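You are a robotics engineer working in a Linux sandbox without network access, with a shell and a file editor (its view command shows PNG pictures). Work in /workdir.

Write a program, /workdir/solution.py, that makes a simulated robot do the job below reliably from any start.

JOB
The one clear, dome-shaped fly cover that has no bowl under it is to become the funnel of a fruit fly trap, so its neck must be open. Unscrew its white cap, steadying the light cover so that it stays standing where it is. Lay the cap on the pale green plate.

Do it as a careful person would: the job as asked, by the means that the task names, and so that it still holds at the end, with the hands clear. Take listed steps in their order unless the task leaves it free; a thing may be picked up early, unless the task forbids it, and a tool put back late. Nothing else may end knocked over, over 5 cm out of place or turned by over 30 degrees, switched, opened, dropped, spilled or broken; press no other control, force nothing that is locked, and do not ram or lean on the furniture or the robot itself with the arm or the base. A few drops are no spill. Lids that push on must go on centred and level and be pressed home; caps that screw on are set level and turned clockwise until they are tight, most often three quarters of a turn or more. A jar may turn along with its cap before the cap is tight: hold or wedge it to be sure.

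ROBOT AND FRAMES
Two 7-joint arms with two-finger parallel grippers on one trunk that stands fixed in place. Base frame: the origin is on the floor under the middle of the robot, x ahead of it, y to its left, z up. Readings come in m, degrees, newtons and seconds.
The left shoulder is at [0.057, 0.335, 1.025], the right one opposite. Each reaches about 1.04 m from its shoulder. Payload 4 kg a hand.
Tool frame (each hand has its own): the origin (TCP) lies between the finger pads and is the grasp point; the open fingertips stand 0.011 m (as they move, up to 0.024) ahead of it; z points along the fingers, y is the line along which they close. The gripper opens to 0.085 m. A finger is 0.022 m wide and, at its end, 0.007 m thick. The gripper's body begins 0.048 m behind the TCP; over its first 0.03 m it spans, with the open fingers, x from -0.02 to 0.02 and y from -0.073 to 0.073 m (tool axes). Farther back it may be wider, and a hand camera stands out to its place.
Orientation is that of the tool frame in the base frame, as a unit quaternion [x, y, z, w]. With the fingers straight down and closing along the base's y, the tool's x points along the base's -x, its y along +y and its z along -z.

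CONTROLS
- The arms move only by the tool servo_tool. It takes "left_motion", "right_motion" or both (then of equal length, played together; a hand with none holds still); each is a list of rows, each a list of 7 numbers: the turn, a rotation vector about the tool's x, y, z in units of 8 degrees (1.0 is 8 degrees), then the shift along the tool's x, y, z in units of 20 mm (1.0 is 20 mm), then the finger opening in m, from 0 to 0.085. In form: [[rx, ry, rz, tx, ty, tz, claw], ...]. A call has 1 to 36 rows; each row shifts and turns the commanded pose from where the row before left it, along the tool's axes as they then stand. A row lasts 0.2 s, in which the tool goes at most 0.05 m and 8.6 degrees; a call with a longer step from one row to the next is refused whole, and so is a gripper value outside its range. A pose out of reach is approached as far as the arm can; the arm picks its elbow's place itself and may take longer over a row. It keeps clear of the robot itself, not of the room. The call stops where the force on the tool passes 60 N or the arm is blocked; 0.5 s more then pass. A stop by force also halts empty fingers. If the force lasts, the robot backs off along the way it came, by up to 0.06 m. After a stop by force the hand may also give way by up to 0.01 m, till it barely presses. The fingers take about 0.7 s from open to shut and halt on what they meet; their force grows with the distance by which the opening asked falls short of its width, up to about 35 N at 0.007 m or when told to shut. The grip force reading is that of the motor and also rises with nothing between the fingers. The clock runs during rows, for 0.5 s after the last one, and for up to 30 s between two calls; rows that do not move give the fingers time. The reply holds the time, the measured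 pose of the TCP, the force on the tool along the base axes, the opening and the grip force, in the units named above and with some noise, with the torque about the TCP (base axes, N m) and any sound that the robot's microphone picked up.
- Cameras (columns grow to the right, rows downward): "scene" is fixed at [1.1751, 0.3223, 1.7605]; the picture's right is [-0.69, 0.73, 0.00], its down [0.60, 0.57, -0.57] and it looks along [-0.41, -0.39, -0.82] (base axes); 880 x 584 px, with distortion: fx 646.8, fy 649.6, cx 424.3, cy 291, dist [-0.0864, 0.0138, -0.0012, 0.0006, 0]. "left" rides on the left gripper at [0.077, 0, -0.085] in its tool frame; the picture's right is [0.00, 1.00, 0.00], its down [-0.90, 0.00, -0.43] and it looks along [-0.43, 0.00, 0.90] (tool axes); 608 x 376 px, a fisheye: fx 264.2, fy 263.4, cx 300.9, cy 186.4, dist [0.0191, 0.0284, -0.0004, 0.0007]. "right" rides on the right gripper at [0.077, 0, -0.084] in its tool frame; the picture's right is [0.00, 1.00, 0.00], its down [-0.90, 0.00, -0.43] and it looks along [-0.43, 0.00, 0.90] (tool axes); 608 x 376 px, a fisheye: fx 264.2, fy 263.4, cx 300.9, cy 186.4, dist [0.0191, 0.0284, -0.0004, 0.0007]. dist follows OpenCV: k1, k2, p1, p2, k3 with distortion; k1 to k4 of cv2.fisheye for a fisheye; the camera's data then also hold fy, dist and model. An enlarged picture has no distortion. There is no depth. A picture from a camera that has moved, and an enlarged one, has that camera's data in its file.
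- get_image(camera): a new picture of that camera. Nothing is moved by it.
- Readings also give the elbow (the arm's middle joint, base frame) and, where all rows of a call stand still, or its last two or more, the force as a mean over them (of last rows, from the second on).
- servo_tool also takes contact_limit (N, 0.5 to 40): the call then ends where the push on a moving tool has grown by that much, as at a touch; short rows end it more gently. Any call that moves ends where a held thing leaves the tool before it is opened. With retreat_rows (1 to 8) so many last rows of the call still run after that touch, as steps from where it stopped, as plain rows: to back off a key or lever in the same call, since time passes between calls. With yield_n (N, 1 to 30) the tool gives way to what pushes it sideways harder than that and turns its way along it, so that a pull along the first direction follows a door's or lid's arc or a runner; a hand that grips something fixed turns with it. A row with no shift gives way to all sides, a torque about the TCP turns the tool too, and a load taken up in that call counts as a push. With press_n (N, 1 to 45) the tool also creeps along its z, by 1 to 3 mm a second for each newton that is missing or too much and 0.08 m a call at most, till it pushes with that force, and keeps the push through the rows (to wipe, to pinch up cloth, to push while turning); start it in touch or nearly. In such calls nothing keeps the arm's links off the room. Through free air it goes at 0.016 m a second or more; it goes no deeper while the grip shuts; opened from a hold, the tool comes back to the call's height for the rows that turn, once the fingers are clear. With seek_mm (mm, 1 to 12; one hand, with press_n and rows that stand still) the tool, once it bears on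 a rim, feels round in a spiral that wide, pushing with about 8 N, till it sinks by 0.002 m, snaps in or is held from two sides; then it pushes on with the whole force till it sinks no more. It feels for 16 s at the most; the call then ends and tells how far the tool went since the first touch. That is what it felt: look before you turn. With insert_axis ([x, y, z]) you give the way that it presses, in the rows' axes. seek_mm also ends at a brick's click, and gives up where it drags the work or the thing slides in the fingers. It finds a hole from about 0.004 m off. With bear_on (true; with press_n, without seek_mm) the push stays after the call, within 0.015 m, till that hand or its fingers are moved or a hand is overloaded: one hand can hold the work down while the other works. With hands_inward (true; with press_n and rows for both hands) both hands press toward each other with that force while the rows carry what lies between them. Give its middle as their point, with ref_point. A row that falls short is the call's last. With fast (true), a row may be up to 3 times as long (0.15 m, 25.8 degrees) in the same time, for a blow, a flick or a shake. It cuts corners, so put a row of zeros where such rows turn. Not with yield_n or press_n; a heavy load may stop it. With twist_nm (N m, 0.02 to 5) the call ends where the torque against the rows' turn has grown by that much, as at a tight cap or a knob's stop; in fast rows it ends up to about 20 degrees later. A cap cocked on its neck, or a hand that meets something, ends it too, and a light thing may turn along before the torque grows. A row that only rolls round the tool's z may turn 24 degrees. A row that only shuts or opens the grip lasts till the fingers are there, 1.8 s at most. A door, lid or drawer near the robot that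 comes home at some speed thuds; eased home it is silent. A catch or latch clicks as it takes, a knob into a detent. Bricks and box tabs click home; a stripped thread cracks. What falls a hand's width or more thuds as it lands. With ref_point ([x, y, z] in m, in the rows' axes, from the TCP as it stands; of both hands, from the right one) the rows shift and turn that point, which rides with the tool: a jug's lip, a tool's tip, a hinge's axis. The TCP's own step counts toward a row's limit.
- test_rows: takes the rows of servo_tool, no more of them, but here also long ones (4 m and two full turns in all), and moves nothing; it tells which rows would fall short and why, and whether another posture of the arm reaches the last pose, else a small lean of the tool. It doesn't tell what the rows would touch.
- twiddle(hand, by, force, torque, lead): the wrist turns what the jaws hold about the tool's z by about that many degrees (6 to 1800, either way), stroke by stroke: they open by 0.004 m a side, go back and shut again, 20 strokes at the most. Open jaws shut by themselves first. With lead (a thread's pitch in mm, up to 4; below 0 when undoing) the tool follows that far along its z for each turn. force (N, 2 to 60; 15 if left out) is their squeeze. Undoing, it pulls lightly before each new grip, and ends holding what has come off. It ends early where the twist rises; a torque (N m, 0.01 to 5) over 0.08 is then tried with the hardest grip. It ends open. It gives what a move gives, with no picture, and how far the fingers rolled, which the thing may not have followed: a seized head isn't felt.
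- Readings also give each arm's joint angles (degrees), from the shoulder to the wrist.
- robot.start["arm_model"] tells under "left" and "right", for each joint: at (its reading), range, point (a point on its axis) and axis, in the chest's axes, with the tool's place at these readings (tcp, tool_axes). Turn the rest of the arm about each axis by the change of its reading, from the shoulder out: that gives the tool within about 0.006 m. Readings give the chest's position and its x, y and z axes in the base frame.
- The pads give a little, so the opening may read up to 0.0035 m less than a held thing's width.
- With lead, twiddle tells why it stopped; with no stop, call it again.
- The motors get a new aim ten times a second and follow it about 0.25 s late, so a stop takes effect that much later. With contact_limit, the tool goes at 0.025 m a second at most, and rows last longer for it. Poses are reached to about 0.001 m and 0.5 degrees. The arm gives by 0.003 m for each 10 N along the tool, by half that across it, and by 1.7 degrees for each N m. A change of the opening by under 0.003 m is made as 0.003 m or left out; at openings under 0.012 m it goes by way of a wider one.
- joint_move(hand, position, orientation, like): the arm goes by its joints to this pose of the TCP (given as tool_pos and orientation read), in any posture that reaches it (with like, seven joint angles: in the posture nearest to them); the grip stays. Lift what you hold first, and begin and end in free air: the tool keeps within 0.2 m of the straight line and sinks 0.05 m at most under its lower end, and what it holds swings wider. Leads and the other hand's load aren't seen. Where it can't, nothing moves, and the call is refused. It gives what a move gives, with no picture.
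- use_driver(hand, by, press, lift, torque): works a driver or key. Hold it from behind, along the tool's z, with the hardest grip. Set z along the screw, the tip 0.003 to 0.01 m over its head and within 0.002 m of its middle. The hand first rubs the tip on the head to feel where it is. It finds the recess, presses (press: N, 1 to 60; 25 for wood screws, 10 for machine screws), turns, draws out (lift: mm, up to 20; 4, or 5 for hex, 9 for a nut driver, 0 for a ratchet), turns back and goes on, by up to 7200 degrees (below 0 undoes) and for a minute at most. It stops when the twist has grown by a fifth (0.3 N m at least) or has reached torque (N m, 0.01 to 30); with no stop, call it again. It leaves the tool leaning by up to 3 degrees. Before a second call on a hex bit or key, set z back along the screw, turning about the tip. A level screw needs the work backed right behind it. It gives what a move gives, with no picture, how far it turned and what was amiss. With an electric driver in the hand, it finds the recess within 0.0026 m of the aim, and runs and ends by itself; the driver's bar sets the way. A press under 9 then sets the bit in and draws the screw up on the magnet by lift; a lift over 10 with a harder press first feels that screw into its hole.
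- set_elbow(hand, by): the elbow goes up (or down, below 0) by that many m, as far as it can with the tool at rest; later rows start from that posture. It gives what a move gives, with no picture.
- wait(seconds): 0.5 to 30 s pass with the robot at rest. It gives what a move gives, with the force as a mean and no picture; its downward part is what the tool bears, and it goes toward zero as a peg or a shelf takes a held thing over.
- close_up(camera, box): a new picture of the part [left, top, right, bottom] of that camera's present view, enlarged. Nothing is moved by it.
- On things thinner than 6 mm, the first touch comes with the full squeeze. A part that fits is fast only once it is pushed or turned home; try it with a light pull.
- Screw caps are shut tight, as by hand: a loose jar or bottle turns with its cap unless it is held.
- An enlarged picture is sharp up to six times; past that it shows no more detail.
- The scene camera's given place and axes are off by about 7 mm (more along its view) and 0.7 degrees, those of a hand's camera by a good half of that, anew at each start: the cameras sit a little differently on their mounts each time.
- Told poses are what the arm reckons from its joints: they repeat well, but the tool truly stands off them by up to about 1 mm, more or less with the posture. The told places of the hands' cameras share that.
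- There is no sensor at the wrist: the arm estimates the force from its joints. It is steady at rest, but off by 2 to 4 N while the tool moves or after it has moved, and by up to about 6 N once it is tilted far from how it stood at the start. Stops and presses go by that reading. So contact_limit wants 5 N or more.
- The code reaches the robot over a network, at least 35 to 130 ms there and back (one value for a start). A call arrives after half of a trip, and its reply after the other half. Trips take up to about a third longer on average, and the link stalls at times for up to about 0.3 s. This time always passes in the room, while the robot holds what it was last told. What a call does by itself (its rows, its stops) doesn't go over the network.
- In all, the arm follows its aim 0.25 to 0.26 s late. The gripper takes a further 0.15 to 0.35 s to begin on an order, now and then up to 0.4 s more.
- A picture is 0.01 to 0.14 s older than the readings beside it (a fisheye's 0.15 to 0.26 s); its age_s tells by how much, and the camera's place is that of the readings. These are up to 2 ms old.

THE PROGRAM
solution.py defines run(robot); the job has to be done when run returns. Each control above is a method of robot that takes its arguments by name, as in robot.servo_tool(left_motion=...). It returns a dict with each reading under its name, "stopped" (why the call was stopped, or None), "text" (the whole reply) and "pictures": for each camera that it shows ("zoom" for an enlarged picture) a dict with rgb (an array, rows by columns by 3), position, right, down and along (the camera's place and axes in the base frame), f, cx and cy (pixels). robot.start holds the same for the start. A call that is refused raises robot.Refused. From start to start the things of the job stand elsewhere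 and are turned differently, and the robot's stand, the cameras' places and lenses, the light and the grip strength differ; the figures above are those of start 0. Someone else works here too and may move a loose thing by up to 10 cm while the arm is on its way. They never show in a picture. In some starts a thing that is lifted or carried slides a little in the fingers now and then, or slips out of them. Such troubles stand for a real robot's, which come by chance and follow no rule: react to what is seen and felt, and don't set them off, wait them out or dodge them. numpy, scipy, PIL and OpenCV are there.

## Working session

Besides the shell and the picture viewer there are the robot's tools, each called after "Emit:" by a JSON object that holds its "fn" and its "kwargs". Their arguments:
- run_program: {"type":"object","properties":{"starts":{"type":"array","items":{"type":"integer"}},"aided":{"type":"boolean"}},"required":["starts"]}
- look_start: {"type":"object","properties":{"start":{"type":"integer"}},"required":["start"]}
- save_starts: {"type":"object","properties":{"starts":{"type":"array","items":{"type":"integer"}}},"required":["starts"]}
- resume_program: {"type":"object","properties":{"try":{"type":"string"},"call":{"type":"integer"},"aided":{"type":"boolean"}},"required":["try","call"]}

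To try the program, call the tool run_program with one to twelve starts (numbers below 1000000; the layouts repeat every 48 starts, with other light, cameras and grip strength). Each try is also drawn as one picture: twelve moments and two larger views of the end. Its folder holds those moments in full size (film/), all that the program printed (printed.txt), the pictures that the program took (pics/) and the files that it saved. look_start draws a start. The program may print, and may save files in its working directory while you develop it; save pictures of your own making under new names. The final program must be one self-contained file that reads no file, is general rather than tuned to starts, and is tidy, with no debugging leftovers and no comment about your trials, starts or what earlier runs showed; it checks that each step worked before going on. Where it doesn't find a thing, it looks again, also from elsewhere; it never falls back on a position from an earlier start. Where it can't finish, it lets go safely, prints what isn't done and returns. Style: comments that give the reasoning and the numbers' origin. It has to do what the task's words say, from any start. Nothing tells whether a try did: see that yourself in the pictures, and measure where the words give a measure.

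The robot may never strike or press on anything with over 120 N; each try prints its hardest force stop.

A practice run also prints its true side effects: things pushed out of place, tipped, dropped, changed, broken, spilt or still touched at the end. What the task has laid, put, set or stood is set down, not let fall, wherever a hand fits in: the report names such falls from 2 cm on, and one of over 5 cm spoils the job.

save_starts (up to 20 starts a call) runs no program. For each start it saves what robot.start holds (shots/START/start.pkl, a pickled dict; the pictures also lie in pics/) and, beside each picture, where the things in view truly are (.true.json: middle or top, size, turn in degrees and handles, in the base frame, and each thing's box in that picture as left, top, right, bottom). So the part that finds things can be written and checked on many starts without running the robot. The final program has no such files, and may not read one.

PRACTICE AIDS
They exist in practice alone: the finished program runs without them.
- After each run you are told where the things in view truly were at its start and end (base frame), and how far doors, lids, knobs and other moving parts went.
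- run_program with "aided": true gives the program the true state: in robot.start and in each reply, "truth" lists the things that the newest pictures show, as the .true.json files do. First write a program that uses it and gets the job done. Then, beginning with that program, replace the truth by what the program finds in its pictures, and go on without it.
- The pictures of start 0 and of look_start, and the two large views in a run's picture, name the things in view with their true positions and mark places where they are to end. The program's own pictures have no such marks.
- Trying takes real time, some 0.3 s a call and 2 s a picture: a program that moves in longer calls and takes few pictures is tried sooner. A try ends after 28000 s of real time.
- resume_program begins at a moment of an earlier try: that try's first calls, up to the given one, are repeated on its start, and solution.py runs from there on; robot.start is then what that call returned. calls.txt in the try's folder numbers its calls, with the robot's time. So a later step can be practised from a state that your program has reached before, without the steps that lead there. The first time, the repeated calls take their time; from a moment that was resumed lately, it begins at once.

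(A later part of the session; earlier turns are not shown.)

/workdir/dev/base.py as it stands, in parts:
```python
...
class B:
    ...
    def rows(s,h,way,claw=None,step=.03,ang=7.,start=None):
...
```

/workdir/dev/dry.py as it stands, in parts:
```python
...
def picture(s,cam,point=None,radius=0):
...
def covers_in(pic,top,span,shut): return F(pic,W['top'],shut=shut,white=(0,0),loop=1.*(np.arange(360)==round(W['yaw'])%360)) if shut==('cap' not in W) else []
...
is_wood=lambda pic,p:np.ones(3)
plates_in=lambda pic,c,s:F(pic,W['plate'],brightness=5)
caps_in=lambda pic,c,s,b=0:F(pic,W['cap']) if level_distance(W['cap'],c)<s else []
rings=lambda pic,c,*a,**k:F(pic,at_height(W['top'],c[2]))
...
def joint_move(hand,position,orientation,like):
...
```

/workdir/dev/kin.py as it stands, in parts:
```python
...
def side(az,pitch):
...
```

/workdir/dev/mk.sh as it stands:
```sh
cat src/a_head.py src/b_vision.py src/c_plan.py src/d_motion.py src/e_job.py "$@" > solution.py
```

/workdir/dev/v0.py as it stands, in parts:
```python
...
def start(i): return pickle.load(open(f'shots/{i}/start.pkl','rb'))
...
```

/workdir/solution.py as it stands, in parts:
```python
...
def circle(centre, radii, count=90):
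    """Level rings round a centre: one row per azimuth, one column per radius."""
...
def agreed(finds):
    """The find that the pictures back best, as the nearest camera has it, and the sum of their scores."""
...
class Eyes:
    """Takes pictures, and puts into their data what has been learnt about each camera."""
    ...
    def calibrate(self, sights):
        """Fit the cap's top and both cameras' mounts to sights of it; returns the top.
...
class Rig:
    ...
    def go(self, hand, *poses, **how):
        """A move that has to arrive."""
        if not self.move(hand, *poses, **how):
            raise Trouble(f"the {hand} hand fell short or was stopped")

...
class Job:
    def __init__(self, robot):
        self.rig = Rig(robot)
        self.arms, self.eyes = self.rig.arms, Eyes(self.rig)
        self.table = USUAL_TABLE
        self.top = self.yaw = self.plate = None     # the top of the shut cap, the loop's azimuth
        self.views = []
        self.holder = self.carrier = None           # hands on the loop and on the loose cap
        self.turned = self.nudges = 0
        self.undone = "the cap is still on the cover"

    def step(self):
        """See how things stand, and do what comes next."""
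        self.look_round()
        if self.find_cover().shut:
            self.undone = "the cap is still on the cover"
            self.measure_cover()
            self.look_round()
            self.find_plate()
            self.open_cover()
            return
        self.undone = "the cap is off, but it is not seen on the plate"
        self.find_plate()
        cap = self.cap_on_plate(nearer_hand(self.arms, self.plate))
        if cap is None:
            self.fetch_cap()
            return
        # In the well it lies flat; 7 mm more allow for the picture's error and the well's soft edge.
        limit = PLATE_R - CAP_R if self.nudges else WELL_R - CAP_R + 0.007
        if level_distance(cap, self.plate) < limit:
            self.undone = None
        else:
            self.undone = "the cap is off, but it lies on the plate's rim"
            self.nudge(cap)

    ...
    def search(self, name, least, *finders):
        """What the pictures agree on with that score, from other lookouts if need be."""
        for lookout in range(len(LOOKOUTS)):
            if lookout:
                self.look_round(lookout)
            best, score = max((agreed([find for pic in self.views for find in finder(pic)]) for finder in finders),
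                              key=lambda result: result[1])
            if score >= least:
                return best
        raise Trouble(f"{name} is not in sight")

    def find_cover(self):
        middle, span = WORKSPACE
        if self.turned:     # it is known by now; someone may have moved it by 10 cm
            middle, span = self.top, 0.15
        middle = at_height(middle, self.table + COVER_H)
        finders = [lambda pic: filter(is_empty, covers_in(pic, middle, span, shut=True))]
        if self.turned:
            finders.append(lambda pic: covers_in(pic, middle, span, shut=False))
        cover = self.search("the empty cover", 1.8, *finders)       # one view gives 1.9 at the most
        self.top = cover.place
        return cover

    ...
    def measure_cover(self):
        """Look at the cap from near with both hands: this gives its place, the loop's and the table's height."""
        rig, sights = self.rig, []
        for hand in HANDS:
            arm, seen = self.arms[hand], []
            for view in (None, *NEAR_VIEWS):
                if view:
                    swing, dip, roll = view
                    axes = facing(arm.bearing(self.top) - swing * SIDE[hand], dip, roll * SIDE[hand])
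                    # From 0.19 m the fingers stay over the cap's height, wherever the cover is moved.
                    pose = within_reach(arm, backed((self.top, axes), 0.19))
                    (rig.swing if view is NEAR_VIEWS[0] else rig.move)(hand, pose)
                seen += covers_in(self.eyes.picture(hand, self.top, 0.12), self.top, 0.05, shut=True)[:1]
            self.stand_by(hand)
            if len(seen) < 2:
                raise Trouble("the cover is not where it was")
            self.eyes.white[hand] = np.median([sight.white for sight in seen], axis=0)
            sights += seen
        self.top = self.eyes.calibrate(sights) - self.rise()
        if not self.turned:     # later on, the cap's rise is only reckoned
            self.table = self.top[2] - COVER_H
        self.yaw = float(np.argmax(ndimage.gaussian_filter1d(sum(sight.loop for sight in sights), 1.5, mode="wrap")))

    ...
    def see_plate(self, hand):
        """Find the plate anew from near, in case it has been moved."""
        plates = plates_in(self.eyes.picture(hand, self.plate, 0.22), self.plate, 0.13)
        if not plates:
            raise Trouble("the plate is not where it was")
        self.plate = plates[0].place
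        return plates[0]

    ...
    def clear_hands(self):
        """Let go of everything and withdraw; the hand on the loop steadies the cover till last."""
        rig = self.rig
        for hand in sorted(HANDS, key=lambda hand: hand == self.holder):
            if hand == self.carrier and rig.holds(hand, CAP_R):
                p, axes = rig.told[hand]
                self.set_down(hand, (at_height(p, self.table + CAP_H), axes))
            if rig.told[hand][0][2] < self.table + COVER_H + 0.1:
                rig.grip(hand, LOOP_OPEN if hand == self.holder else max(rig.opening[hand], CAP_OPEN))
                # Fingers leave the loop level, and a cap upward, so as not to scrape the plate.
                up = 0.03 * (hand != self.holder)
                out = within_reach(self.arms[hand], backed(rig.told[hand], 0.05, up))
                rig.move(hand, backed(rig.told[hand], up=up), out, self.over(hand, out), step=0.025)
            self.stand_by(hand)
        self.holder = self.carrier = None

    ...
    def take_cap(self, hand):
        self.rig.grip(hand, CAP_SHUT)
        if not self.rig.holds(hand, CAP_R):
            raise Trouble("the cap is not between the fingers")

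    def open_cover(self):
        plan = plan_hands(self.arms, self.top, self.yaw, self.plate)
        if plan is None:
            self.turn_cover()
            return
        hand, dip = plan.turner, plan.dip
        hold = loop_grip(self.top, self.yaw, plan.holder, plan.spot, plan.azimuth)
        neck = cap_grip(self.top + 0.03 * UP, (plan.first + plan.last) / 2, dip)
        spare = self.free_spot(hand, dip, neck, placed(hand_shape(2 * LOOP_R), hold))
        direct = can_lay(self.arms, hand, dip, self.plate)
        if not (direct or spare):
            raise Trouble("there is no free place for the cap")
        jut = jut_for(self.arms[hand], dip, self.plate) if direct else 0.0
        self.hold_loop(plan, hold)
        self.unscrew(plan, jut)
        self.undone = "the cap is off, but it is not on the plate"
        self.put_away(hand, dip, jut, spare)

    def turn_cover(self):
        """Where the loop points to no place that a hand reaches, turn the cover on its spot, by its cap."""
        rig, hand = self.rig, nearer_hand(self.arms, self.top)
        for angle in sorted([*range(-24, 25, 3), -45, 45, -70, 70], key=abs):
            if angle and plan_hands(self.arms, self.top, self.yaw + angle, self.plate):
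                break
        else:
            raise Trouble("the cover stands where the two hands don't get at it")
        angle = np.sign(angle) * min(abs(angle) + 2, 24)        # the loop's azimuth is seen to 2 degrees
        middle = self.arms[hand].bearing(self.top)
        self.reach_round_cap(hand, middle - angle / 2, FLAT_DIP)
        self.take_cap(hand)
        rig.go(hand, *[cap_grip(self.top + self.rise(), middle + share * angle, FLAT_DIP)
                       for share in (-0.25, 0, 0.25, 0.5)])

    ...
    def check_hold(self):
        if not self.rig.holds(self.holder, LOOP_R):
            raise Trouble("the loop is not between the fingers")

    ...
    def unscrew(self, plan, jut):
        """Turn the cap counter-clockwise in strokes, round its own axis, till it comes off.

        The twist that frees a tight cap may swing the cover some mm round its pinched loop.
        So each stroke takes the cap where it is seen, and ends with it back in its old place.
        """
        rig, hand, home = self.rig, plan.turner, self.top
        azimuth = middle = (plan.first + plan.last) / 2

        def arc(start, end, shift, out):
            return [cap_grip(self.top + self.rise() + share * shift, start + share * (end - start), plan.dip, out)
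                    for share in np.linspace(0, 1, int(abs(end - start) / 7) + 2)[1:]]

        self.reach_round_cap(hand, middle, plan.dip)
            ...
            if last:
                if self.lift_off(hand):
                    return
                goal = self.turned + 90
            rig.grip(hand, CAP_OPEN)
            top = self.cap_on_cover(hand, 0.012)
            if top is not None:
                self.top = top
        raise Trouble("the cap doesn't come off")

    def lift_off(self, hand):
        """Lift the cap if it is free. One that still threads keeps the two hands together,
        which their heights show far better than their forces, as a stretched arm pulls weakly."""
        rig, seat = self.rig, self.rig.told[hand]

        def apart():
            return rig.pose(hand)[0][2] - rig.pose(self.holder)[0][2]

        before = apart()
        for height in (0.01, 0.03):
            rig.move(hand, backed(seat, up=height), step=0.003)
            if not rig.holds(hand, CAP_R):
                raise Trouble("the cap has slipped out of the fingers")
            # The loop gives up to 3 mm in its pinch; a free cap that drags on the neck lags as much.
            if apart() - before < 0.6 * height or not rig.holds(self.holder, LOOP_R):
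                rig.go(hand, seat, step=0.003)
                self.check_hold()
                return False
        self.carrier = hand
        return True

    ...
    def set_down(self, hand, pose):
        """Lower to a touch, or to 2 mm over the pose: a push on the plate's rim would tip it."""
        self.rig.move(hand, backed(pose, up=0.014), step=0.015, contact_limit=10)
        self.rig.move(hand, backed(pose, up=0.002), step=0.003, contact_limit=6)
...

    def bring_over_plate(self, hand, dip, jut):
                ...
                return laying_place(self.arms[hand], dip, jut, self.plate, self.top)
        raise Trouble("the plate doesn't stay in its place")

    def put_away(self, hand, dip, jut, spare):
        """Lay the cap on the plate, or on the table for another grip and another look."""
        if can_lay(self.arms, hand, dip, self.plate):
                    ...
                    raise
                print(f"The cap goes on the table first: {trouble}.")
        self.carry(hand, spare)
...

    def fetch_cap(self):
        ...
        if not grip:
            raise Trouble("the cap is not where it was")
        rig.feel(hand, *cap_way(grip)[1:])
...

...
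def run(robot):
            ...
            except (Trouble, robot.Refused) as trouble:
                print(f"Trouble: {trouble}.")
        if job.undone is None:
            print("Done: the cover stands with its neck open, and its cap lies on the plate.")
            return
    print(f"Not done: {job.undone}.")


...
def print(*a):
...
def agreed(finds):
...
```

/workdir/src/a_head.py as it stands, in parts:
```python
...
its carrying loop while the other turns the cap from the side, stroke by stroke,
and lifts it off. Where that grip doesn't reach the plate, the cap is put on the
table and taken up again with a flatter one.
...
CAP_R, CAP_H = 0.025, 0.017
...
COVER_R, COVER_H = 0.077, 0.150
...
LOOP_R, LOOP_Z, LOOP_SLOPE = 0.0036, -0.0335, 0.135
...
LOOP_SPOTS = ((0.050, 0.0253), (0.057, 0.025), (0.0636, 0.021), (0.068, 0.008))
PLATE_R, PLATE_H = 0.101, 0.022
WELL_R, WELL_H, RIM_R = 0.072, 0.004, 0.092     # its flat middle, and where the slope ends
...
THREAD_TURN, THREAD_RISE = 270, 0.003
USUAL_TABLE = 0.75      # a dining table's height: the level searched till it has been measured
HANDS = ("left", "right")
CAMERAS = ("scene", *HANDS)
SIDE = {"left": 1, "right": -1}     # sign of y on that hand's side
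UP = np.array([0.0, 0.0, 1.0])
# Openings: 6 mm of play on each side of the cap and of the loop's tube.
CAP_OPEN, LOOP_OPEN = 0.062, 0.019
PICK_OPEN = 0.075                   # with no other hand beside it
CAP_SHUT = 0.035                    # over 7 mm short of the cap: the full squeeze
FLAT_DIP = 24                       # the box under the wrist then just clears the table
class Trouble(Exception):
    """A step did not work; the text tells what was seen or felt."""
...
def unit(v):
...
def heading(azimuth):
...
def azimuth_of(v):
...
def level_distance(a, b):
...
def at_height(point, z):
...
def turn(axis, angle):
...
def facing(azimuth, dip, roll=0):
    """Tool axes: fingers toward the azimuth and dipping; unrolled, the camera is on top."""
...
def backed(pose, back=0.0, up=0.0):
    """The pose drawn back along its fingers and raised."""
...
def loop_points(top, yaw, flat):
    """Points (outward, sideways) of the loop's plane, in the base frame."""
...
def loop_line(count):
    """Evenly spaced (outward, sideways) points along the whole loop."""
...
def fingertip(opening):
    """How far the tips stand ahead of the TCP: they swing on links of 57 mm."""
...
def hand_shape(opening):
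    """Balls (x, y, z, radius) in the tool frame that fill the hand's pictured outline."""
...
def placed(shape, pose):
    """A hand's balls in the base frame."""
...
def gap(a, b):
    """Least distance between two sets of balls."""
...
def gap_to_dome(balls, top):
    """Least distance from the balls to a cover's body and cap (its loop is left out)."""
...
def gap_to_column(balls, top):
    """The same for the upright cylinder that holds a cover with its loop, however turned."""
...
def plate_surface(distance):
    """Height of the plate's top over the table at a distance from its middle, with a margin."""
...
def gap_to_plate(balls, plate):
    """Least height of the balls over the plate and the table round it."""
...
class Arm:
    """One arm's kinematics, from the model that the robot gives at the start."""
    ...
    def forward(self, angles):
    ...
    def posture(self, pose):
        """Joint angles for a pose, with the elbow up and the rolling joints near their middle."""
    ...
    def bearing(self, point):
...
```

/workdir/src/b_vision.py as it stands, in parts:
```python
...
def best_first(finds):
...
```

```bash
cd /workdir && cat > src/c_plan.py <<'E'
# ---------------------------------------------------------------- planning

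def loop_grip(top, yaw, hand, spot, azimuth):
    """Pinch of the loop with the tube 9 mm inside the tips.

    The pads lie in the loop's plane, else they would tilt the cover. The camera goes
    on the hand's own side, away from the other hand.
    """
    normal = unit(UP - LOOP_SLOPE * heading(yaw))
    z = unit(heading(azimuth) - (heading(azimuth) @ normal) / normal[2] * UP)
    y = -SIDE[hand] * normal
    p = loop_points(top, yaw, spot) - (fingertip(0) - 0.009) * z
    return p, np.column_stack([np.cross(y, z), y, z])


def loop_way(grip):
    """From over the cap's height down beside the cover, then level to the loop."""
    return [backed(grip, 0.05, 0.12), backed(grip, 0.05), backed(grip, 0.025), grip]


def corner_at(point, axes, opening):
    """Pose with the fingertips' lower corners at a point."""
    return point + FINGER_WIDTH / 2 * axes[:, 0] - fingertip(opening) * axes[:, 2], axes


def cap_grip(top, azimuth, dip, jut=0.0):
    """Pose that takes the cap by its sides; by jut the cap stands farther out of the fingers.

    The tips' lower corners end 2 mm over the cap's lower edge: they miss the fixed ring
    below it, and the cap can be set down. The flatter the hand, the farther they go past
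    the cap's axis, which keeps 12 mm or more of its height between the pads.
    """
    corner = top + (0.002 - CAP_H) * UP + (0.0003 * (45 - dip) - jut) * heading(azimuth)
    return corner_at(corner, facing(azimuth, dip), 2 * CAP_R)


def cap_way(grip):
    """Down past the cap, with a halt where the camera sees all of its top between the fingers."""
    return [backed(grip, 0.05, 0.06), backed(grip, 0.01, 0.03), grip]


def within_reach(arm, pose):
    """The pose, shifted level along its fingers' azimuth by the least that brings it in reach."""
    ahead = heading(azimuth_of(pose[1][:, 2]))
    for shift in sorted(np.arange(-0.2, 0.21, 0.01), key=abs):
        if arm.slack((pose[0] + shift * ahead, pose[1])) > 0.006:       # the arm model's error
            return pose[0] + shift * ahead, pose[1]
    return pose


def nearer_hand(arms, point):
    return min(HANDS, key=lambda hand: np.linalg.norm(arms[hand].shoulder - point))


def longest_run(flags):
    """Indices of the longest unbroken row of true flags."""
    labels, count = ndimage.label(flags)
    if not count:
        return np.array([], int)
    return np.flatnonzero(labels == 1 + np.argmax(np.bincount(labels)[1:]))


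# Choices are weighed in merit points; a point is worth about a degree of the stroke.

def loop_grips(arm, hand, top, yaw):
    """All grips on the loop that are in reach and clear of the dome, best first."""
    shape, tube, found = hand_shape(LOOP_OPEN), loop_points(top, yaw, loop_line(40)), []
    spots = [(u, side * v) for u, v in LOOP_SPOTS for side in (1, -1)]
    for swing in range(-15, 71, 5):     # outward from the line from the shoulder
        azimuth = arm.bearing(top) - SIDE[hand] * swing
        for spot in spots:
            way = loop_way(loop_grip(top, yaw, hand, spot, azimuth))
            slack = min(arm.slack(pose) for pose in way)
            x, _, z = ((tube - way[-1][0]) @ way[-1][1]).T
            among_links = np.any((np.abs(x) < 0.024) & (z < -0.008))
            if slack < 0.003 or among_links:
                continue
            room = gap_to_dome(np.vstack([placed(shape, pose) for pose in way[1:]]), top)
            if room > 0.002:
                # Room counts most: 4 points a mm. A far spot has the longest lever on the
                # twist. A wide swing takes the wrist toward the rest of the laid table, an
                # inward one toward the other arm.
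                merit = (4000 * min(room, 0.007) + 1000 * min(slack, 0.012) + 500 * np.hypot(*spot)
                         - 0.6 * max(swing - 35, -swing, 0))
                found.append(SimpleNamespace(score=merit, spot=spot, azimuth=azimuth,
                                             balls=placed(shape, way[-1])))
    return best_first(found)


def free_stroke(sweep, holding):
    """Which of the turning hand's poses, 4 degrees apart, make the stroke; and their least gap.

    The hands keep 7 mm apart, as much as the cover may swing round its pinched loop.
    """
    gaps = np.array([-1 if balls is None else gap(balls, holding) for balls in sweep])
    run = longest_run(gaps > 0.007)
    while len(run) > 14:    # 52 degrees do; drop the end that is tighter or farther out
        ends = [min(gaps[i], 0.02) - 1e-4 * abs(i - len(gaps) // 2) for i in run[[0, -1]]]
        run = run[1:] if ends[0] < ends[1] else run[:-1]
    return run, gaps[run].min(initial=1)


def plan_hands(arms, top, yaw, plate):
    """Choose who holds the loop and how, and the turning hand's dip and stroke; None if no way."""
    shape, plans = hand_shape(CAP_OPEN), []
    for holder, turner in (HANDS, HANDS[::-1]):
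        arm = arms[turner]
        azimuths = arm.bearing(top) + np.arange(-44, 45, 4)
        grips = loop_grips(arms[holder], holder, top, yaw)[:30]
        for dip in (FLAT_DIP, 32, 40, 50, 60):
            sweep = []
            for azimuth in azimuths:
                pose = cap_grip(top, azimuth, dip)
                reached = min(arm.slack(pose), arm.slack(backed(pose, 0.04, 0.04))) > 0.004
                sweep.append(placed(shape, pose) if reached else None)
            # A grip that reaches the plate spares setting the cap down on the way. Else the
            # hand far from the plate should turn, for it finds free table on its own side.
            if can_lay(arms, turner, dip, plate):
                onward = 25
            else:
                onward = -15 if turner == nearer_hand(arms, plate) else 0
            for grip in grips:
                run, room = free_stroke(sweep, grip.balls)
                if len(run) < 6:    # under 20 degrees, the pads' slip would eat much of a stroke
                    continue
                first, last = azimuths[run[[0, -1]]]
                merit = (grip.score + min(last - first, 36) + 0.2 * (last - first)
                         + 1500 * min(room, 0.015) + 0.1 * dip + onward)
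                plans.append(SimpleNamespace(score=merit, holder=holder, spot=grip.spot,
                                             azimuth=grip.azimuth, turner=turner, dip=dip,
                                             first=first, last=last))
    return max(plans, key=lambda plan: plan.score, default=None)


def laying_pose(arm, dip, jut, plate, swing=0):
    """Pose that lays the held cap as near to the plate's middle as the arm reaches, and how near.

    It keeps 2 cm short of the middle, so that the box under the wrist stays outside the rim.
    Up on the rim there is room to flatten the hand by 8 degrees, which gains 7 mm of reach.
    """
    azimuth, shape = arm.bearing(plate) + swing, hand_shape(2 * CAP_R)
    p, axes = cap_grip(CAP_H * UP, 0.0, dip, jut)
    foot = -p @ axes        # the middle of the cap's underside, in the tool frame
    for off in np.arange(0.02, PLATE_R - 0.004, 0.002):
        tilt = np.interp(off, (WELL_R - CAP_R, WELL_R), (0, 8))
        rest = plate_surface(min(off + CAP_R, PLATE_R)) + CAP_R * np.sin(np.radians(tilt))
        axes = facing(azimuth, dip - tilt)
        pose = plate - off * heading(azimuth) + rest * UP - axes @ foot, axes
        pose = backed(pose, up=max(0, 0.001 - gap_to_plate(placed(shape, pose), plate)))
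        if arm.slack(pose) > 0.001:
            return pose, off
    return None, np.inf


def laying_place(arm, dip, jut, plate, top):
    """A laying pose that is swung aside till the wrist clears the cover."""
    for swing in sorted(range(-50, 51, 10), key=abs):
        pose = laying_pose(arm, dip, jut, plate, swing)[0]
        if pose and gap_to_column(placed(hand_shape(PICK_OPEN), pose), top) > CLEARANCE:
            return pose
    raise Trouble("the plate is out of reach")


def jut_for(arm, dip, plate):
    """Only a plate at the very end of the reach is worth a grip with the pads' ends."""
    return float(np.clip(laying_pose(arm, dip, 0, plate)[1] - (PLATE_R - CAP_R), 0, 0.009))


def can_lay(arms, hand, dip, plate):
    """Whether this grip gets the cap into the plate's well, or is the best that there is.

    The hand that is farther from the plate would have to cross the other.
    """
    return hand == nearer_hand(arms, plate) and (
        dip == FLAT_DIP or laying_pose(arms[hand], dip, 0, plate)[1] < WELL_R - CAP_R - 0.01)


def carrying_way(arm, start, goal, top):
    """Poses to over the goal: the cap 2 cm over the plate's rim, or over the cover when near it."""
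    shape = hand_shape(2 * CAP_R)
    twist = Rotation.from_matrix(goal[1] @ start[1].T).as_rotvec(degrees=True)

    def passing(share, z):
        p = at_height(start[0] + share * (goal[0] - start[0]), z)
        return within_reach(arm, (p, turn(twist, share) @ start[1]))

    shares = np.linspace(0, 1, int(level_distance(start[0], goal[0]) / 0.03) + 2)
    under_tcp = 0.023       # how far the cap's underside hangs below the TCP
    height = max(top[2] - COVER_H + PLATE_H + 0.02 + under_tcp, goal[0][2] + 0.016)
    low = [passing(share, height) for share in shares]
    # A little under the goal's own clearance, so that the way can end low.
    near = [gap_to_column(placed(shape, pose), top) < CLEARANCE - 0.001 for pose in low]
    return [passing(share, top[2] + 0.04) if high else pose
            for share, pose, high in zip(shares, low, ndimage.binary_dilation(near))] + low[-1:]


def nudging_way(arm, plate, cap, top):
    """Poses in which the shut fingertips, 4 mm over the rim, push the cap off it into the well.

    They begin 2 cm short of the cap and end just inside the well. Over the rim, the box
    under the wrist allows a dip of 18 degrees.
    """
    toward, axes = unit(at_height(plate - cap, 0)), facing(arm.bearing(cap), 18)
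    middle = at_height(cap, plate[2] + PLATE_H + 0.004)
    end = level_distance(plate, cap) - WELL_R + 0.005
    way = [corner_at(middle + along * toward, axes, 0)
           for along in np.arange(-CAP_R - 0.02, end, 0.003)]
    room = gap_to_column(placed(hand_shape(PICK_OPEN), way[0]), top)
    if arm.slack(way[0]) < 0.005 or room < CLEARANCE:
        raise Trouble("there is no room to push the cap off the plate's rim")
    return [pose for pose in way if arm.slack(pose) > 0.0005]


def table_grip(arm, cap, dip, top, plate, jut=0.0, other=None):
    """Grip on a cap on the table, swung aside to clear cover, plate and other hand; or None."""
    shape = hand_shape(PICK_OPEN)
    for swing in sorted(range(-60, 61, 10), key=abs):
        grip = cap_grip(cap, arm.bearing(cap) + swing, dip, jut)
        way = cap_way(grip) + [backed(grip, 0.05, 0.12), backed(grip, 0, 0.18)]
        balls = np.vstack([placed(shape, pose) for pose in way])
        if (min(arm.slack(pose) for pose in way) > 0.004
                and gap_to_column(balls, top) > CLEARANCE
                and gap_to_plate(balls, plate) > -0.002     # the balls stand that far out
                and (other is None or gap(balls, other) > 0.02)):
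            return grip
    return None


def plan_pick(arms, cap, top, plate):
    """Hand and dip that take the cap off the table; best is a flat grip from the plate's side."""
    for hand in sorted(HANDS, key=lambda hand: hand != nearer_hand(arms, plate)):
        for dip in (FLAT_DIP, 40, 60, 80):
            if table_grip(arms[hand], cap, dip, top, plate):
                return hand, dip
    raise Trouble("no hand gets at the cap where it lies")


def resting_spots(arms, giver, dip, start, top, plate, other=None):
    """Places beside the cover where the giver can leave the cap and a flat grip can take it.

    Gives (place, the giver's pose). The line through cover and plate runs along the
    table, so places near it come first. From 0.15 m on, an open hand clears the dome.
    """
    along, shape = azimuth_of(top - plate), hand_shape(2 * CAP_R)
    taker = arms[nearer_hand(arms, plate)]

    def passes_other(leave):
        return other is None or all(gap(placed(shape, pose), other) > 0.007
                                    for pose in carrying_way(arms[giver], start, leave, top))

    for aside in (0, 180, -15, 15, 165, 195, -30, 30, 150, 210, -50, 50):
        for distance in (0.15, 0.18, 0.22):
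            spot = at_height(top + distance * heading(along + aside), plate[2] + CAP_H)
            leave = table_grip(arms[giver], spot, dip, top, plate, other=other)
            if (leave and level_distance(spot, plate) > PLATE_R + 0.08
                    and table_grip(taker, spot, FLAT_DIP, top, plate) and passes_other(leave)):
                yield spot, leave


E
cat > src/d_motion.py <<'E'
# ---------------------------------------------------------------- motion

class Rig:
    """The robot, its last readings, and the pose and opening that each hand was last told."""

    def __init__(self, robot):
        self.robot, self.now = robot, dict(robot.start)
        self.arms = {hand: Arm(robot.start, hand) for hand in HANDS}
        self.told = {hand: self.pose(hand) for hand in HANDS}
        self.opening = dict.fromkeys(HANDS, 0.085)

    def pose(self, hand):
        return (np.array(self.now[hand + "_tool_pos"]),
                Rotation.from_quat(self.now[hand + "_orientation"]).as_matrix())

    def width(self, hand):
        return self.now[hand + "_width"]

    def servo(self, hand, rows, **stops):
        """Play rows, 36 a call; False if they were stopped or fell short."""
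        for i in range(0, len(rows), 36):
            motion = {hand + "_motion": np.array(rows[i:i + 36]).tolist()}
            reply = self.robot.servo_tool(**motion, **stops)
            self.now.update(reply)
            if reply["stopped"] or "out of reach" in reply["text"]:
                self.told[hand] = self.pose(hand)
                return False
        return True

    def move(self, hand, *poses, step=0.035, **stops):
        """Go through the poses in straight lines, a step a row; False if the hand fell short."""
        rows, (p, axes) = [], self.told[hand]
        for goal, goal_axes in poses:
            twist = Rotation.from_matrix(axes.T @ goal_axes).as_rotvec(degrees=True)
            count = int(max(np.linalg.norm(goal - p) / step, np.linalg.norm(twist) / 8)) + 1
            for _ in range(count):      # a row counts in 8 degrees and in 20 mm
                shift = axes.T @ (goal - p) / count
                rows.append([*twist / count / 8, *shift / 0.02, self.opening[hand]])
                axes = axes @ turn(twist / count, 1)
            p = goal
        self.told[hand] = poses[-1]
        return self.servo(hand, rows, **stops)

    def go(self, hand, *poses, **how):
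        """A move that has to arrive."""
        if not self.move(hand, *poses, **how):
            raise Trouble(f"the {hand} hand fell short or was stopped")

    def feel(self, hand, *poses):
        """A slow move toward things; it ends at a push well over the reading's error of 4 N."""
        self.go(hand, *poses, step=0.015, contact_limit=10)

    def grip(self, hand, opening):
        """Drive the fingers to an opening."""
        self.opening[hand] = opening
        self.servo(hand, [[0, 0, 0, 0, 0, 0, opening]])

    def holds(self, hand, radius):
        """Whether the shut fingers have halted on a thing of that radius; the pads give 3.5 mm."""
        return self.opening[hand] in (0, CAP_SHUT) and abs(self.width(hand) - 2 * radius) < 0.004

    def settle(self, hand):
        """Let a free hand come to rest, and count its next move from where it then is."""
        self.now.update(self.robot.wait(seconds=0.5))
        self.told[hand] = self.pose(hand)

    def trim(self, hand):
        """Go the rest of the way where a free hand stands well over the arm's 1 mm off its pose."""
        goal = self.told[hand]
        if np.linalg.norm(self.pose(hand)[0] - goal[0]) > 0.0025:
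            self.settle(hand)
            self.go(hand, goal)

    def swing(self, hand, pose, angles=None, halvings=2):
        """Go by the joints, through free air, into a posture that leaves every joint room."""
        arm = self.arms[hand]
        angles = arm.posture(pose) if angles is None else angles
        try:
            self.now.update(self.robot.joint_move(
                hand=hand, position=pose[0].tolist(), like=angles.tolist(),
                orientation=Rotation.from_matrix(pose[1]).as_quat().tolist()))
        except self.robot.Refused:
            if not halvings:
                raise
            # A way that bulges too far as a whole goes in two halves that meet on its chord.
            halfway = (angles + self.now[hand + "_joint angles"]) / 2
            via = (pose[0] + self.pose(hand)[0]) / 2, arm.forward(halfway)[1]
            self.swing(hand, within_reach(arm, via), halfway, halvings - 1)
            self.swing(hand, pose, angles, halvings - 1)
        self.told[hand] = self.pose(hand)
        if self.now["stopped"]:
            raise Trouble(f"the {hand} arm was stopped")


E
cat > src/e_job.py <<'E'
# ---------------------------------------------------------------- the job

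# Where the left hand looks from, as (place, dip); the right one mirrors it. At the first,
# where it also waits, it is ahead of its shoulder and 0.4 m over the table.
LOOKOUTS = (((0.55, 0.33, 1.15), 30), ((0.62, 0.20, 1.22), 45), ((0.66, 0.45, 1.25), 35))
# Near views of the cap as (outward swing, dip, roll): far enough apart to fix it to 1 mm.
NEAR_VIEWS = ((15, 30, 60), (15, 30, -60), (5, 60, 0))
WORKSPACE = np.array([0.7, 0.0]), 0.75      # middle and radius of all that the arms reach
ROUNDS = 12                                 # four do where nothing comes between


class Job:
    """What is known of the things and the hands, and the steps of the work."""

    def __init__(self, robot):
        self.rig = Rig(robot)
        self.arms, self.eyes = self.rig.arms, Eyes(self.rig)
        self.views = []                     # the whole pictures of the last look round
        self.table = USUAL_TABLE
        self.top = self.yaw = None          # the top of the shut cap, and the loop's azimuth
        self.plate = None                   # its middle, on the table
        self.holder = self.carrier = None   # the hands on the loop and on the loose cap
        self.turned = 0                     # how far the cap has been unscrewed
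        self.nudged = False
        self.undone = "the cap is still on the cover"

    def step(self):
        """See how things stand, and do what comes next."""
        self.look_round()
        if self.find_cover().shut:
            self.undone = "the cap is still on the cover"
            self.measure_cover()
            self.look_round()
            self.find_plate()
            self.open_cover()
            return
        self.undone = "the cap is off, but it is not seen on the plate"
        self.find_plate()
        cap = self.cap_on_plate(nearer_hand(self.arms, self.plate))
        if cap is None:
            self.fetch_cap()
            return
        # In the well it lies flat; 7 mm more are for the picture's error and the well's soft
        # edge. Once it has been pushed as far as the arm reaches, anywhere inside the rim does.
        limit = PLATE_R - CAP_R if self.nudged else WELL_R - CAP_R + 0.007
        if level_distance(cap, self.plate) < limit:
            self.undone = None
        else:
            self.undone = "the cap is off, but it lies on the plate's rim"
            self.nudge(cap)

    # -- looking

    def look_round(self, lookout=0):
        for hand in HANDS:
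            self.stand_by(hand, lookout)
        # Views from other lookouts add up; the scene camera counts once.
        self.views = [pic for pic in self.views if lookout and pic["camera"] != "scene"]
        self.views += [self.eyes.picture(camera) for camera in CAMERAS]

    def search(self, name, least, *finders):
        """What the pictures agree on with that score, from other lookouts if need be."""
        for lookout in range(len(LOOKOUTS)):
            if lookout:
                self.look_round(lookout)
            results = [agreed([find for pic in self.views for find in finder(pic)])
                       for finder in finders]
            best, score = max(results, key=lambda result: result[1])
            if score >= least:
                return best
        raise Trouble(f"{name} is not in sight")

    def find_cover(self):
        middle, span = WORKSPACE
        if self.turned:     # it is known by now; someone may have moved it by 10 cm
            middle, span = self.top, 0.15
        middle = at_height(middle, self.table + COVER_H)
        finders = [lambda pic: filter(is_empty, covers_in(pic, middle, span, shut=True))]
        if self.turned:
            finders.append(lambda pic: covers_in(pic, middle, span, shut=False))
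        # Cap and loop give up to 1 each in a view: this asks for a perfect view, or for two.
        cover = self.search("the empty cover", 1.8, *finders)
        self.top = cover.place
        return cover

    def find_plate(self):
        middle, span = at_height(WORKSPACE[0], self.table), WORKSPACE[1]
        # Rim and hue give up to 1 each in a view: one that shows two thirds of the plate does.
        self.plate = self.search("the plate", 1.3, lambda pic: plates_in(pic, middle, span)).place

    def sight_cover(self, hand):
        """The cover as a hand sees it from where it waits, and from near."""
        rig, arm, sights = self.rig, self.arms[hand], []
        for view in (None, *NEAR_VIEWS):
            if view:
                swing, dip, roll = view
                axes = facing(arm.bearing(self.top) - swing * SIDE[hand], dip, roll * SIDE[hand])
                # From 0.19 m the fingers stay over the cap's height, wherever the cover is moved.
                pose = within_reach(arm, backed((self.top, axes), 0.19))
                (rig.swing if view is NEAR_VIEWS[0] else rig.move)(hand, pose)
            pic = self.eyes.picture(hand, self.top, 0.12)
            sights += covers_in(pic, self.top, 0.05, shut=True)[:1]
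        self.stand_by(hand)
        if len(sights) < 2:
            raise Trouble("the cover is not where it was")
        self.eyes.white[hand] = np.median([sight.white for sight in sights], axis=0)
        return sights

    def measure_cover(self):
        """Near looks with both hands give the cap's place, the loop's and the table's height."""
        sights = [sight for hand in HANDS for sight in self.sight_cover(hand)]
        self.top = self.eyes.calibrate(sights) - self.rise()
        if not self.turned:     # later on, the cap's rise is only reckoned
            self.table = self.top[2] - COVER_H
        scores = ndimage.gaussian_filter1d(sum(sight.loop for sight in sights), 1.5, mode="wrap")
        self.yaw = float(np.argmax(scores))

    def rise(self, more=0.0):
        """How far the thread has lifted the cap, or will have after so many more degrees."""
        return THREAD_RISE * min((self.turned + more) / THREAD_TURN, 1) * UP

    def cap_on_cover(self, hand):
        """Where a hand just over the cap sees its shut top; None if off by over twice the play."""
        top = self.top + self.rise()
        caps = rings(self.eyes.picture(hand, top, 0.06), top, 0.012, CAP_R, 0.5)
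        return caps[0].place - self.rise() if caps else None

    def check_cover(self, *hands):
        """The fingers have 6 mm of play and a light cover gives way unfelt, so look first.

        From afar the cap's near edge may be faint. Half of its round will do at the known place.
        """
        top = self.top + self.rise()
        for hand in hands:
            pic = self.eyes.picture(hand, top, 0.06)
            caps = rings(pic, top, 0.015, CAP_R, 0.4, least_share=0.45)
            if caps and level_distance(caps[0].place, top) < 0.005:
                return
        raise Trouble("the cover is not where it was")

    def see_plate(self, hand):
        """Find the plate anew from near, in case it has been moved by up to 10 cm."""
        plates = plates_in(self.eyes.picture(hand, self.plate, 0.22), self.plate, 0.13)
        if not plates:
            raise Trouble("the plate is not where it was")
        self.plate = plates[0].place
        return plates[0]

    def cap_on_plate(self, hand):
        """Where the cap's top is seen on the plate, or None."""
        plate = self.see_plate(hand)
        # Glare on the plate has the cap's hue, but is brighter than the cap gets.
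        caps = caps_in(plate.pic, self.plate + (WELL_H + CAP_H) * UP, PLATE_R,
                       brightest=plate.brightness + 0.15)
        return caps[0].place if caps else None

    def free_spot(self, hand, dip, start, other=None):
        """Pose that leaves the cap beside the cover with 5 cm of bare table round it, or None."""
        views = [pic for pic in self.views if pic["camera"] in HANDS]
        for spot, pose in resting_spots(self.arms, hand, dip, start, self.top, self.plate, other):
            around = circle(spot - CAP_H * UP, np.linspace(0.01, 0.05, 5))
            if any(is_wood(pic, around).mean() > 0.98 for pic in views):
                return pose
        return None

    # -- coming and going

    def stand_by(self, hand, lookout=0):
        place, dip = LOOKOUTS[lookout]
        pose = np.multiply(place, (1, SIDE[hand], 1)), facing(0.0, dip)
        if np.linalg.norm(self.rig.pose(hand)[0] - pose[0]) > 0.005:
            self.rig.swing(hand, pose)

    def over(self, hand, pose):
        """The pose raised so that a move by the joints, which may sag 5 cm, clears the cover."""
        p = at_height(pose[0], max(pose[0][2], self.table + COVER_H + 0.13))
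        return within_reach(self.arms[hand], (p, pose[1]))

    def come_to(self, hand, pose, opening):
        self.rig.swing(hand, self.over(hand, pose))
        self.rig.opening[hand] = opening
        self.rig.feel(hand, within_reach(self.arms[hand], pose))

    def clear_hands(self):
        """Let go of everything and withdraw; the hand on the loop steadies the cover till last."""
        rig = self.rig
        for hand in sorted(HANDS, key=lambda hand: hand == self.holder):
            if hand == self.carrier and rig.holds(hand, CAP_R):
                p, axes = rig.told[hand]
                self.set_down(hand, (at_height(p, self.table + CAP_H), axes))
            if rig.told[hand][0][2] < self.table + COVER_H + 0.1:
                on_loop = hand == self.holder
                rig.grip(hand, LOOP_OPEN if on_loop else max(rig.opening[hand], CAP_OPEN))
                # Fingers leave the loop level, and a cap upward, so as not to scrape the plate.
                lifted = backed(rig.told[hand], up=0 if on_loop else 0.03)
                out = within_reach(self.arms[hand], backed(lifted, 0.05))
                rig.move(hand, lifted, out, self.over(hand, out), step=0.025)
            self.stand_by(hand)
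        self.holder = self.carrier = None

    # -- taking the cap off

    def take_cap(self, hand):
        self.rig.trim(hand)     # a hard stroke bends the arm by some mm, which outlast the grip
        self.rig.grip(hand, CAP_SHUT)
        if not self.rig.holds(hand, CAP_R):
            raise Trouble("the cap is not between the fingers")

    def open_cover(self):
        """Plan both grips and the cap's way before anything is touched, then do it."""
        plan = plan_hands(self.arms, self.top, self.yaw, self.plate)
        if plan is None:
            self.turn_cover()
            return
        hand, dip = plan.turner, plan.dip
        hold = loop_grip(self.top, self.yaw, plan.holder, plan.spot, plan.azimuth)
        lifted = cap_grip(self.top + 0.03 * UP, (plan.first + plan.last) / 2, dip)
        spare = self.free_spot(hand, dip, lifted, placed(hand_shape(2 * LOOP_R), hold))
        direct = can_lay(self.arms, hand, dip, self.plate)
        if not (direct or spare):
            raise Trouble("there is no free place for the cap")
        jut = jut_for(self.arms[hand], dip, self.plate) if direct else 0.0
        self.hold_loop(plan, hold)
        self.unscrew(plan, jut)
        self.undone = "the cap is off, but it is not on the plate"
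        self.put_away(hand, dip, jut, spare)

    def turn_cover(self):
        """Where no hand reaches the loop, turn the cover on its spot by its cap, as little as does.

        24 degrees at a time stay under the 30 that count as out of place.
        """
        rig, hand = self.rig, nearer_hand(self.arms, self.top)
        for angle in sorted([*range(-24, 25, 3), -45, 45, -70, 70], key=abs):
            if angle and plan_hands(self.arms, self.top, self.yaw + angle, self.plate):
                break
        else:
            raise Trouble("the cover stands where the two hands don't get at it")
        angle = np.sign(angle) * min(abs(angle) + 2, 24)    # the loop's azimuth is good to 2
        middle = self.arms[hand].bearing(self.top)
        self.reach_round_cap(hand, middle - angle / 2, FLAT_DIP)
        self.take_cap(hand)
        rig.go(hand, *[cap_grip(self.top + self.rise(), middle + share * angle, FLAT_DIP)
                       for share in (-0.25, 0, 0.25, 0.5)])

    def hold_loop(self, plan, hold):
        rig, hand, way = self.rig, plan.holder, loop_way(hold)
        self.holder = hand
        for each in HANDS:
            self.stand_by(each)
        self.come_to(hand, way[0], LOOP_OPEN)
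        for poses in (way[1:2], way[2:]):
            self.check_cover(plan.turner, hand)
            rig.feel(hand, *poses)
        rig.grip(hand, 0)
        self.check_hold()

    def check_hold(self):
        if not self.rig.holds(self.holder, LOOP_R):
            raise Trouble("the loop is not between the fingers")

    def reach_round_cap(self, hand, azimuth, dip):
        self.come_to(hand, cap_way(cap_grip(self.top, azimuth, dip))[0], CAP_OPEN)
        top = self.cap_on_cover(hand)
        if top is None:
            raise Trouble("the cover is not where it was")
        self.top = top
        self.rig.feel(hand, *cap_way(cap_grip(top + self.rise(), azimuth, dip))[1:])

    def unscrew(self, plan, jut):
        """Turn the cap counter-clockwise in strokes, round its own axis, till it comes off.

        The twist that frees a tight cap may swing the cover some mm round its pinched loop.
        So each stroke takes the cap where it is seen, and ends with it back in its old place.
        """
        rig, hand, home = self.rig, plan.turner, self.top
        azimuth = middle = (plan.first + plan.last) / 2

        def arc(start, end, shift, out):
            shares = np.linspace(0, 1, int(abs(end - start) / 7) + 2)[1:]     # a row each
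            return [cap_grip(self.top + self.rise() + share * shift,
                             start + share * (end - start), plan.dip, out) for share in shares]

        self.reach_round_cap(hand, middle, plan.dip)
        goal = max(THREAD_TURN + 40, self.turned)       # 40 degrees for what the pads slip
        limit = goal + 360
        while self.turned < limit:
            # The last stroke ends halfway, where the arm has the most room for the lift.
            last = self.turned + middle - plan.first >= goal
            out = jut if last else 0.0
            rig.go(hand, *arc(azimuth, plan.first, 0, out))
            self.take_cap(hand)
            azimuth = middle if last else plan.last
            shift = home - self.top + self.rise(azimuth - plan.first) - self.rise()
            stroke = arc(plan.first, azimuth, shift, out)
            self.turned += azimuth - plan.first
            self.top = home
            rig.go(hand, *stroke)
            self.check_hold()
            if last:
                if self.lift_off(hand):
                    return
                goal = self.turned + 90
            rig.grip(hand, CAP_OPEN)
            top = self.cap_on_cover(hand)
            if top is not None:
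                self.top = top
        raise Trouble("the cap doesn't come off")

    def lift_off(self, hand):
        """Lift the cap if it is free, and tell whether it was.

        One that still threads keeps the two hands together. Their heights show that far
        better than their forces do, as a stretched arm pulls weakly.
        """
        rig, seat = self.rig, self.rig.told[hand]

        def apart():
            return rig.pose(hand)[0][2] - rig.pose(self.holder)[0][2]

        before = apart()
        for height in (0.01, 0.03):
            rig.move(hand, backed(seat, up=height), step=0.003)
            if not rig.holds(hand, CAP_R):
                raise Trouble("the cap has slipped out of the fingers")
            # The loop gives up to 3 mm in its pinch; a free cap dragging on the neck lags as much.
            if apart() - before < 0.6 * height or not rig.holds(self.holder, LOOP_R):
                rig.go(hand, seat, step=0.003)
                self.check_hold()
                return False
        self.carrier = hand
        return True

    # -- putting the cap down

    def carry(self, hand, goal):
        rig = self.rig
        arrived = rig.move(hand, *carrying_way(self.arms[hand], rig.told[hand], goal, self.top))
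        if not rig.holds(hand, CAP_R):
            raise Trouble("the cap has slipped out of the fingers")
        if not arrived:
            raise Trouble(f"the {hand} hand fell short or was stopped")

    def set_down(self, hand, pose):
        """Lower to a touch, or to 2 mm over the pose: a push on the plate's rim would tip it."""
        self.rig.move(hand, backed(pose, up=0.014), step=0.015, contact_limit=10)
        self.rig.move(hand, backed(pose, up=0.002), step=0.003, contact_limit=6)
        self.rig.grip(hand, CAP_OPEN)
        self.carrier = None

    def bring_over_plate(self, hand, dip, jut):
        """Carry the cap on till a look finds the plate under it; returns the pose that lays it."""
        for _ in range(3):
            expected = self.plate
            self.carry(hand, laying_place(self.arms[hand], dip, jut, expected, self.top))
            self.see_plate(hand)
            if level_distance(self.plate, expected) < 0.015:    # the lowering can make up for that
                return laying_place(self.arms[hand], dip, jut, self.plate, self.top)
        raise Trouble("the plate doesn't stay in its place")

    def put_away(self, hand, dip, jut, spare):
        """Lay the cap on the plate, or on the table for another grip and another look."""
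        if can_lay(self.arms, hand, dip, self.plate):
            try:
                self.set_down(hand, self.bring_over_plate(hand, dip, jut))
                return
            except Trouble as trouble:
                if not (spare and self.rig.holds(hand, CAP_R)):
                    raise
                print(f"The cap goes on the table first: {trouble}.")
        self.carry(hand, spare)
        self.set_down(hand, spare)

    def fetch_cap(self):
        """Take the cap off the table, where it was left or has fallen, and put it away."""
        middle = at_height((self.top + self.plate) / 2, self.table + CAP_H)
        # One view gives 2 at the most, and in one the neck or another cover's cap may pass for it.
        cap = self.search("the cap", 2.1, lambda pic: caps_in(pic, middle, 0.55)).place
        hand, dip = plan_pick(self.arms, cap, self.top, self.plate)
        arm = self.arms[hand]
        grip = table_grip(arm, cap, dip, self.top, self.plate)
        direct = can_lay(self.arms, hand, dip, self.plate)
        spare = grip if direct else self.free_spot(hand, dip, grip)
        if spare is None:
            raise Trouble("there is no free place for the cap")
        jut = jut_for(arm, dip, self.plate) if direct else 0.0
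        for each in HANDS:      # where the cap lies on the idle hand's side, that one moves out
            in_the_way = each != hand and cap[1] * SIDE[each] > 0.15
            self.stand_by(each, 2 if in_the_way else 0)
        self.come_to(hand, cap_way(grip)[0], PICK_OPEN)
        caps = caps_in(self.eyes.picture(hand, cap, 0.09), cap, 0.03)
        grip = caps and table_grip(arm, caps[0].place, dip, self.top, self.plate, jut)
        if not grip:
            raise Trouble("the cap is not where it was")
        self.rig.feel(hand, *cap_way(grip)[1:])
        self.take_cap(hand)
        self.carrier = hand
        self.put_away(hand, dip, jut, spare)

    def nudge(self, cap):
        """A far plate's well is beyond the held cap, so the fingertips push it down the slope."""
        rig, hand = self.rig, nearer_hand(self.arms, self.plate)
        self.nudged = True
        way = nudging_way(self.arms[hand], self.plate, cap, self.top)
        self.come_to(hand, backed(way[0], 0.04, 0.05), PICK_OPEN)
        cap = self.cap_on_plate(hand)
        if cap is None:
            raise Trouble("the cap is not where it was")
        way = nudging_way(self.arms[hand], self.plate, cap, self.top)
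        rig.grip(hand, 0)
        rig.feel(hand, way[0])
        rig.move(hand, *way[1:], step=0.005)
        rig.move(hand, backed(way[0], 0.02, 0.01), step=0.02)


def run(robot):
    job = Job(robot)
    for _ in range(ROUNDS):
        for action in (job.step, job.clear_hands):
            try:
                action()
            except (Trouble, robot.Refused) as trouble:
                print(f"Trouble: {trouble}.")
        if job.undone is None:
            print("Done: the cover stands with its neck open, and its cap lies on the plate.")
            return
    print(f"Not done: {job.undone}.")
E
python - <<'E'
def sub(f,a,b):
    s=open(f).read(); assert s.count(a)==1,(f,a,s.count(a)); open(f,'w').write(s.replace(a,b))
sub('/workdir/src/a_head.py','''# Openings: 6 mm''','''FINGER_WIDTH = 0.022
CLEARANCE = 0.015                   # from a passing hand to the cover, whose place may be 1 cm off
# Openings: 6 mm''')
E
awk 'length>100{print FILENAME":"FNR": "length": "$0}' src/*.py; sh dev/mk.sh; python -c "import solution"; wc -l solution.py
(python dev/dry.py 0 > /tmp/new0.txt & python dev/dry.py 1 > /tmp/new1.txt; wait); for i in 0 1; do diff <(sed 's/ [0-9]*s / /' /tmp/ref$i.txt) <(sed 's/ [0-9]*s / /' /tmp/new$i.txt) && echo same; done; cat /tmp/new0.txt /tmp/new1.txt | sort -n | cut -c1-100 | tr '\n' ';'
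```

```text
1339 solution.py
1,24d0
< 0  Done R put 32
< 2  Done put 34
< 4  Done R put 59 R
< 6  Done put 517 put 20
< 8  Done put 22
< 10  Done R put 20
< 12  Done put 32
< 14  Done R turn 20 put 74
< 16  Done put 459 put 28
< 18  Done put 20
< 20  Done R put 20
< 22  Done put 34
< 24  Done put 708 put 63
< 26  Done put 42
< 28  Done put 20
< 30  Done R put 412 put 20
< 32  Done R put 452 R put 20
< 34  Done put 498 put 20
< 36  Done R put 28
< 38  Done put 661 put 20
< 40  Done put 589 put 20
< 42  Done put 759 put 63
< 44  Done R put 59 R
< 46  Done put 712 put 86
1,24d0
< 1  Done put 86
< 3  Done put 616 put 46
< 5  Done put 622 put 20
< 7  Done R put 20
< 9  Done put 30
< 11  Done put 511 put 20
< 13  Done put 549 put 20
< 15  Done put 22
< 17  Done R put 445 R put 20
< 19  Done put 523 put 20
< 21  Done put 20
< 23  Done R put 40 R
< 25  Done put 544 put 20
< 27  Done put 20
< 29  Done put 633 put 20
< 31  Done R put 20 R
< 33  Done put 444 put 20
< 35  Done R put 504 R put 24
< 37  Done turn 14 R put 80 R
< 39  Done put 618 put 38
< 41  Done R put 28 R
< 43  Done put 690 put 78
< 45  Done put 20
< 47  Done put 461 put 20Traceback (most recent call last):
  File "/workdir/dev/dry.py", line 78, in <module>
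    with contextlib.redirect_stdout(out): run(SimpleNamespace(start=s,Refused=KeyError,joint_move=joint_move))
                                          ~~~^^^^^^^^^^^^^^^^^^^^^^^^^^^^^^^^^^^^^^^^^^^^^^^^^^^^^^^^^^^^^^^^^
  File "<string>", line 1333, in run
  File "<string>", line 951, in step
  File "<string>", line 1065, in cap_on_plate
TypeError: <lambda>() got an unexpected keyword argument 'brightest'
Traceback (most recent call last):
  File "/workdir/dev/dry.py", line 78, in <module>
    with contextlib.redirect_stdout(out): run(SimpleNamespace(start=s,Refused=KeyError,joint_move=joint_move))
                                          ~~~^^^^^^^^^^^^^^^^^^^^^^^^^^^^^^^^^^^^^^^^^^^^^^^^^^^^^^^^^^^^^^^^^
  File "<string>", line 1333, in run
  File "<string>", line 951, in step
  File "<string>", line 1065, in cap_on_plate
TypeError: <lambda>() got an unexpected keyword argument 'brightest'
```

```bash
cd /workdir && sed -i 's/^caps_in=lambda pic,c,s,b=0:/caps_in=lambda pic,c,s,brightest=0:/' dev/dry.py && (python dev/dry.py 0 > /tmp/new0.txt & python dev/dry.py 1 > /tmp/new1.txt; wait); for i in 0 1; do diff <(sed 's/ [0-9]*s / /' /tmp/ref$i.txt) <(sed 's/ [0-9]*s / /' /tmp/new$i.txt) && echo same; done
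python - <<'E'
import glob,json,numpy as np
from PIL import Image
def mod(d):
    g={}; exec(''.join(open(f'{d}/{f}.py').read() for f in ('a_head','b_vision','c_plan')),g); return g
A,B=mod('/tmp/src_fix'),mod('src')
def load(f):
    d=json.load(open(f[:-4]+'.json')); d={k:(np.array(v) if isinstance(v,list) and k!='dist' else v) for k,v in d.items()}
    d['rgb']=np.array(Image.open(f).convert('RGB')); d['white']=(0,0); d['camera']='right'; return d
n=0;worst=0
for d in ('024_start1099','023_start1089','022_start1064'):
    fs=sorted(glob.glob(f'runs/{d}/pics/*.png'))
    for f in fs[3:12]+fs[-6:]:
        pic=load(f)
        for name,args in (('covers_in',(np.array([.8,0,.9]),.3,True)),('covers_in',(np.array([.8,0,.9]),.3,False)),('plates_in',(np.array([.7,0,.75]),.75)),('caps_in',(np.array([1,-.1,.77]),.3))):
            a,b=A[name](pic,*args),B[name](pic,*args); assert len(a)==len(b),(f,name)
            for x,y in zip(a,b):
                n+=1; worst=max(worst,abs(x.score-y.score),np.abs(x.place-y.place).max())
                if name=='covers_in': assert A['is_empty'](x)==B['is_empty'](y)
            ra,rb=A['agreed'](a),B['agreed'](b); assert abs(ra[1]-rb[1])<1e-6
print(n,worst)
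E
python - <<'E'
# names that are defined but never used
import ast,re
s=open('/workdir/solution.py').read(); t=ast.parse(s)
names=set()
for n in ast.walk(t):
    if isinstance(n,(ast.FunctionDef,ast.ClassDef)): names.add(n.name)
    if isinstance(n,ast.Name) and isinstance(n.ctx,ast.Store): names.add(n.id)
    if isinstance(n,ast.Attribute) and isinstance(n.ctx,ast.Store): names.add(n.attr)
    if isinstance(n,ast.alias): names.add(n.asname or n.name)
print([n for n in names if len(re.findall(r'\b'+n+r'\b',s))<2])
for f in ast.walk(t):
    if isinstance(f,ast.FunctionDef):
        st={n.id for n in ast.walk(f) if isinstance(n,ast.Name) and isinstance(n.ctx,ast.Store)}|{a.arg for a in f.args.args}
        ld={n.id for n in ast.walk(f) if isinstance(n,ast.Name) and isinstance(n.ctx,ast.Load)}
        if st-ld-{'_'}: print(f.name,st-ld)
E
```

```text
same
same
98 0
[]
```

```bash
cd /workdir && sh dev/mk.sh dev/trace.py && python -c "import solution"
```

```text
(no output)
```

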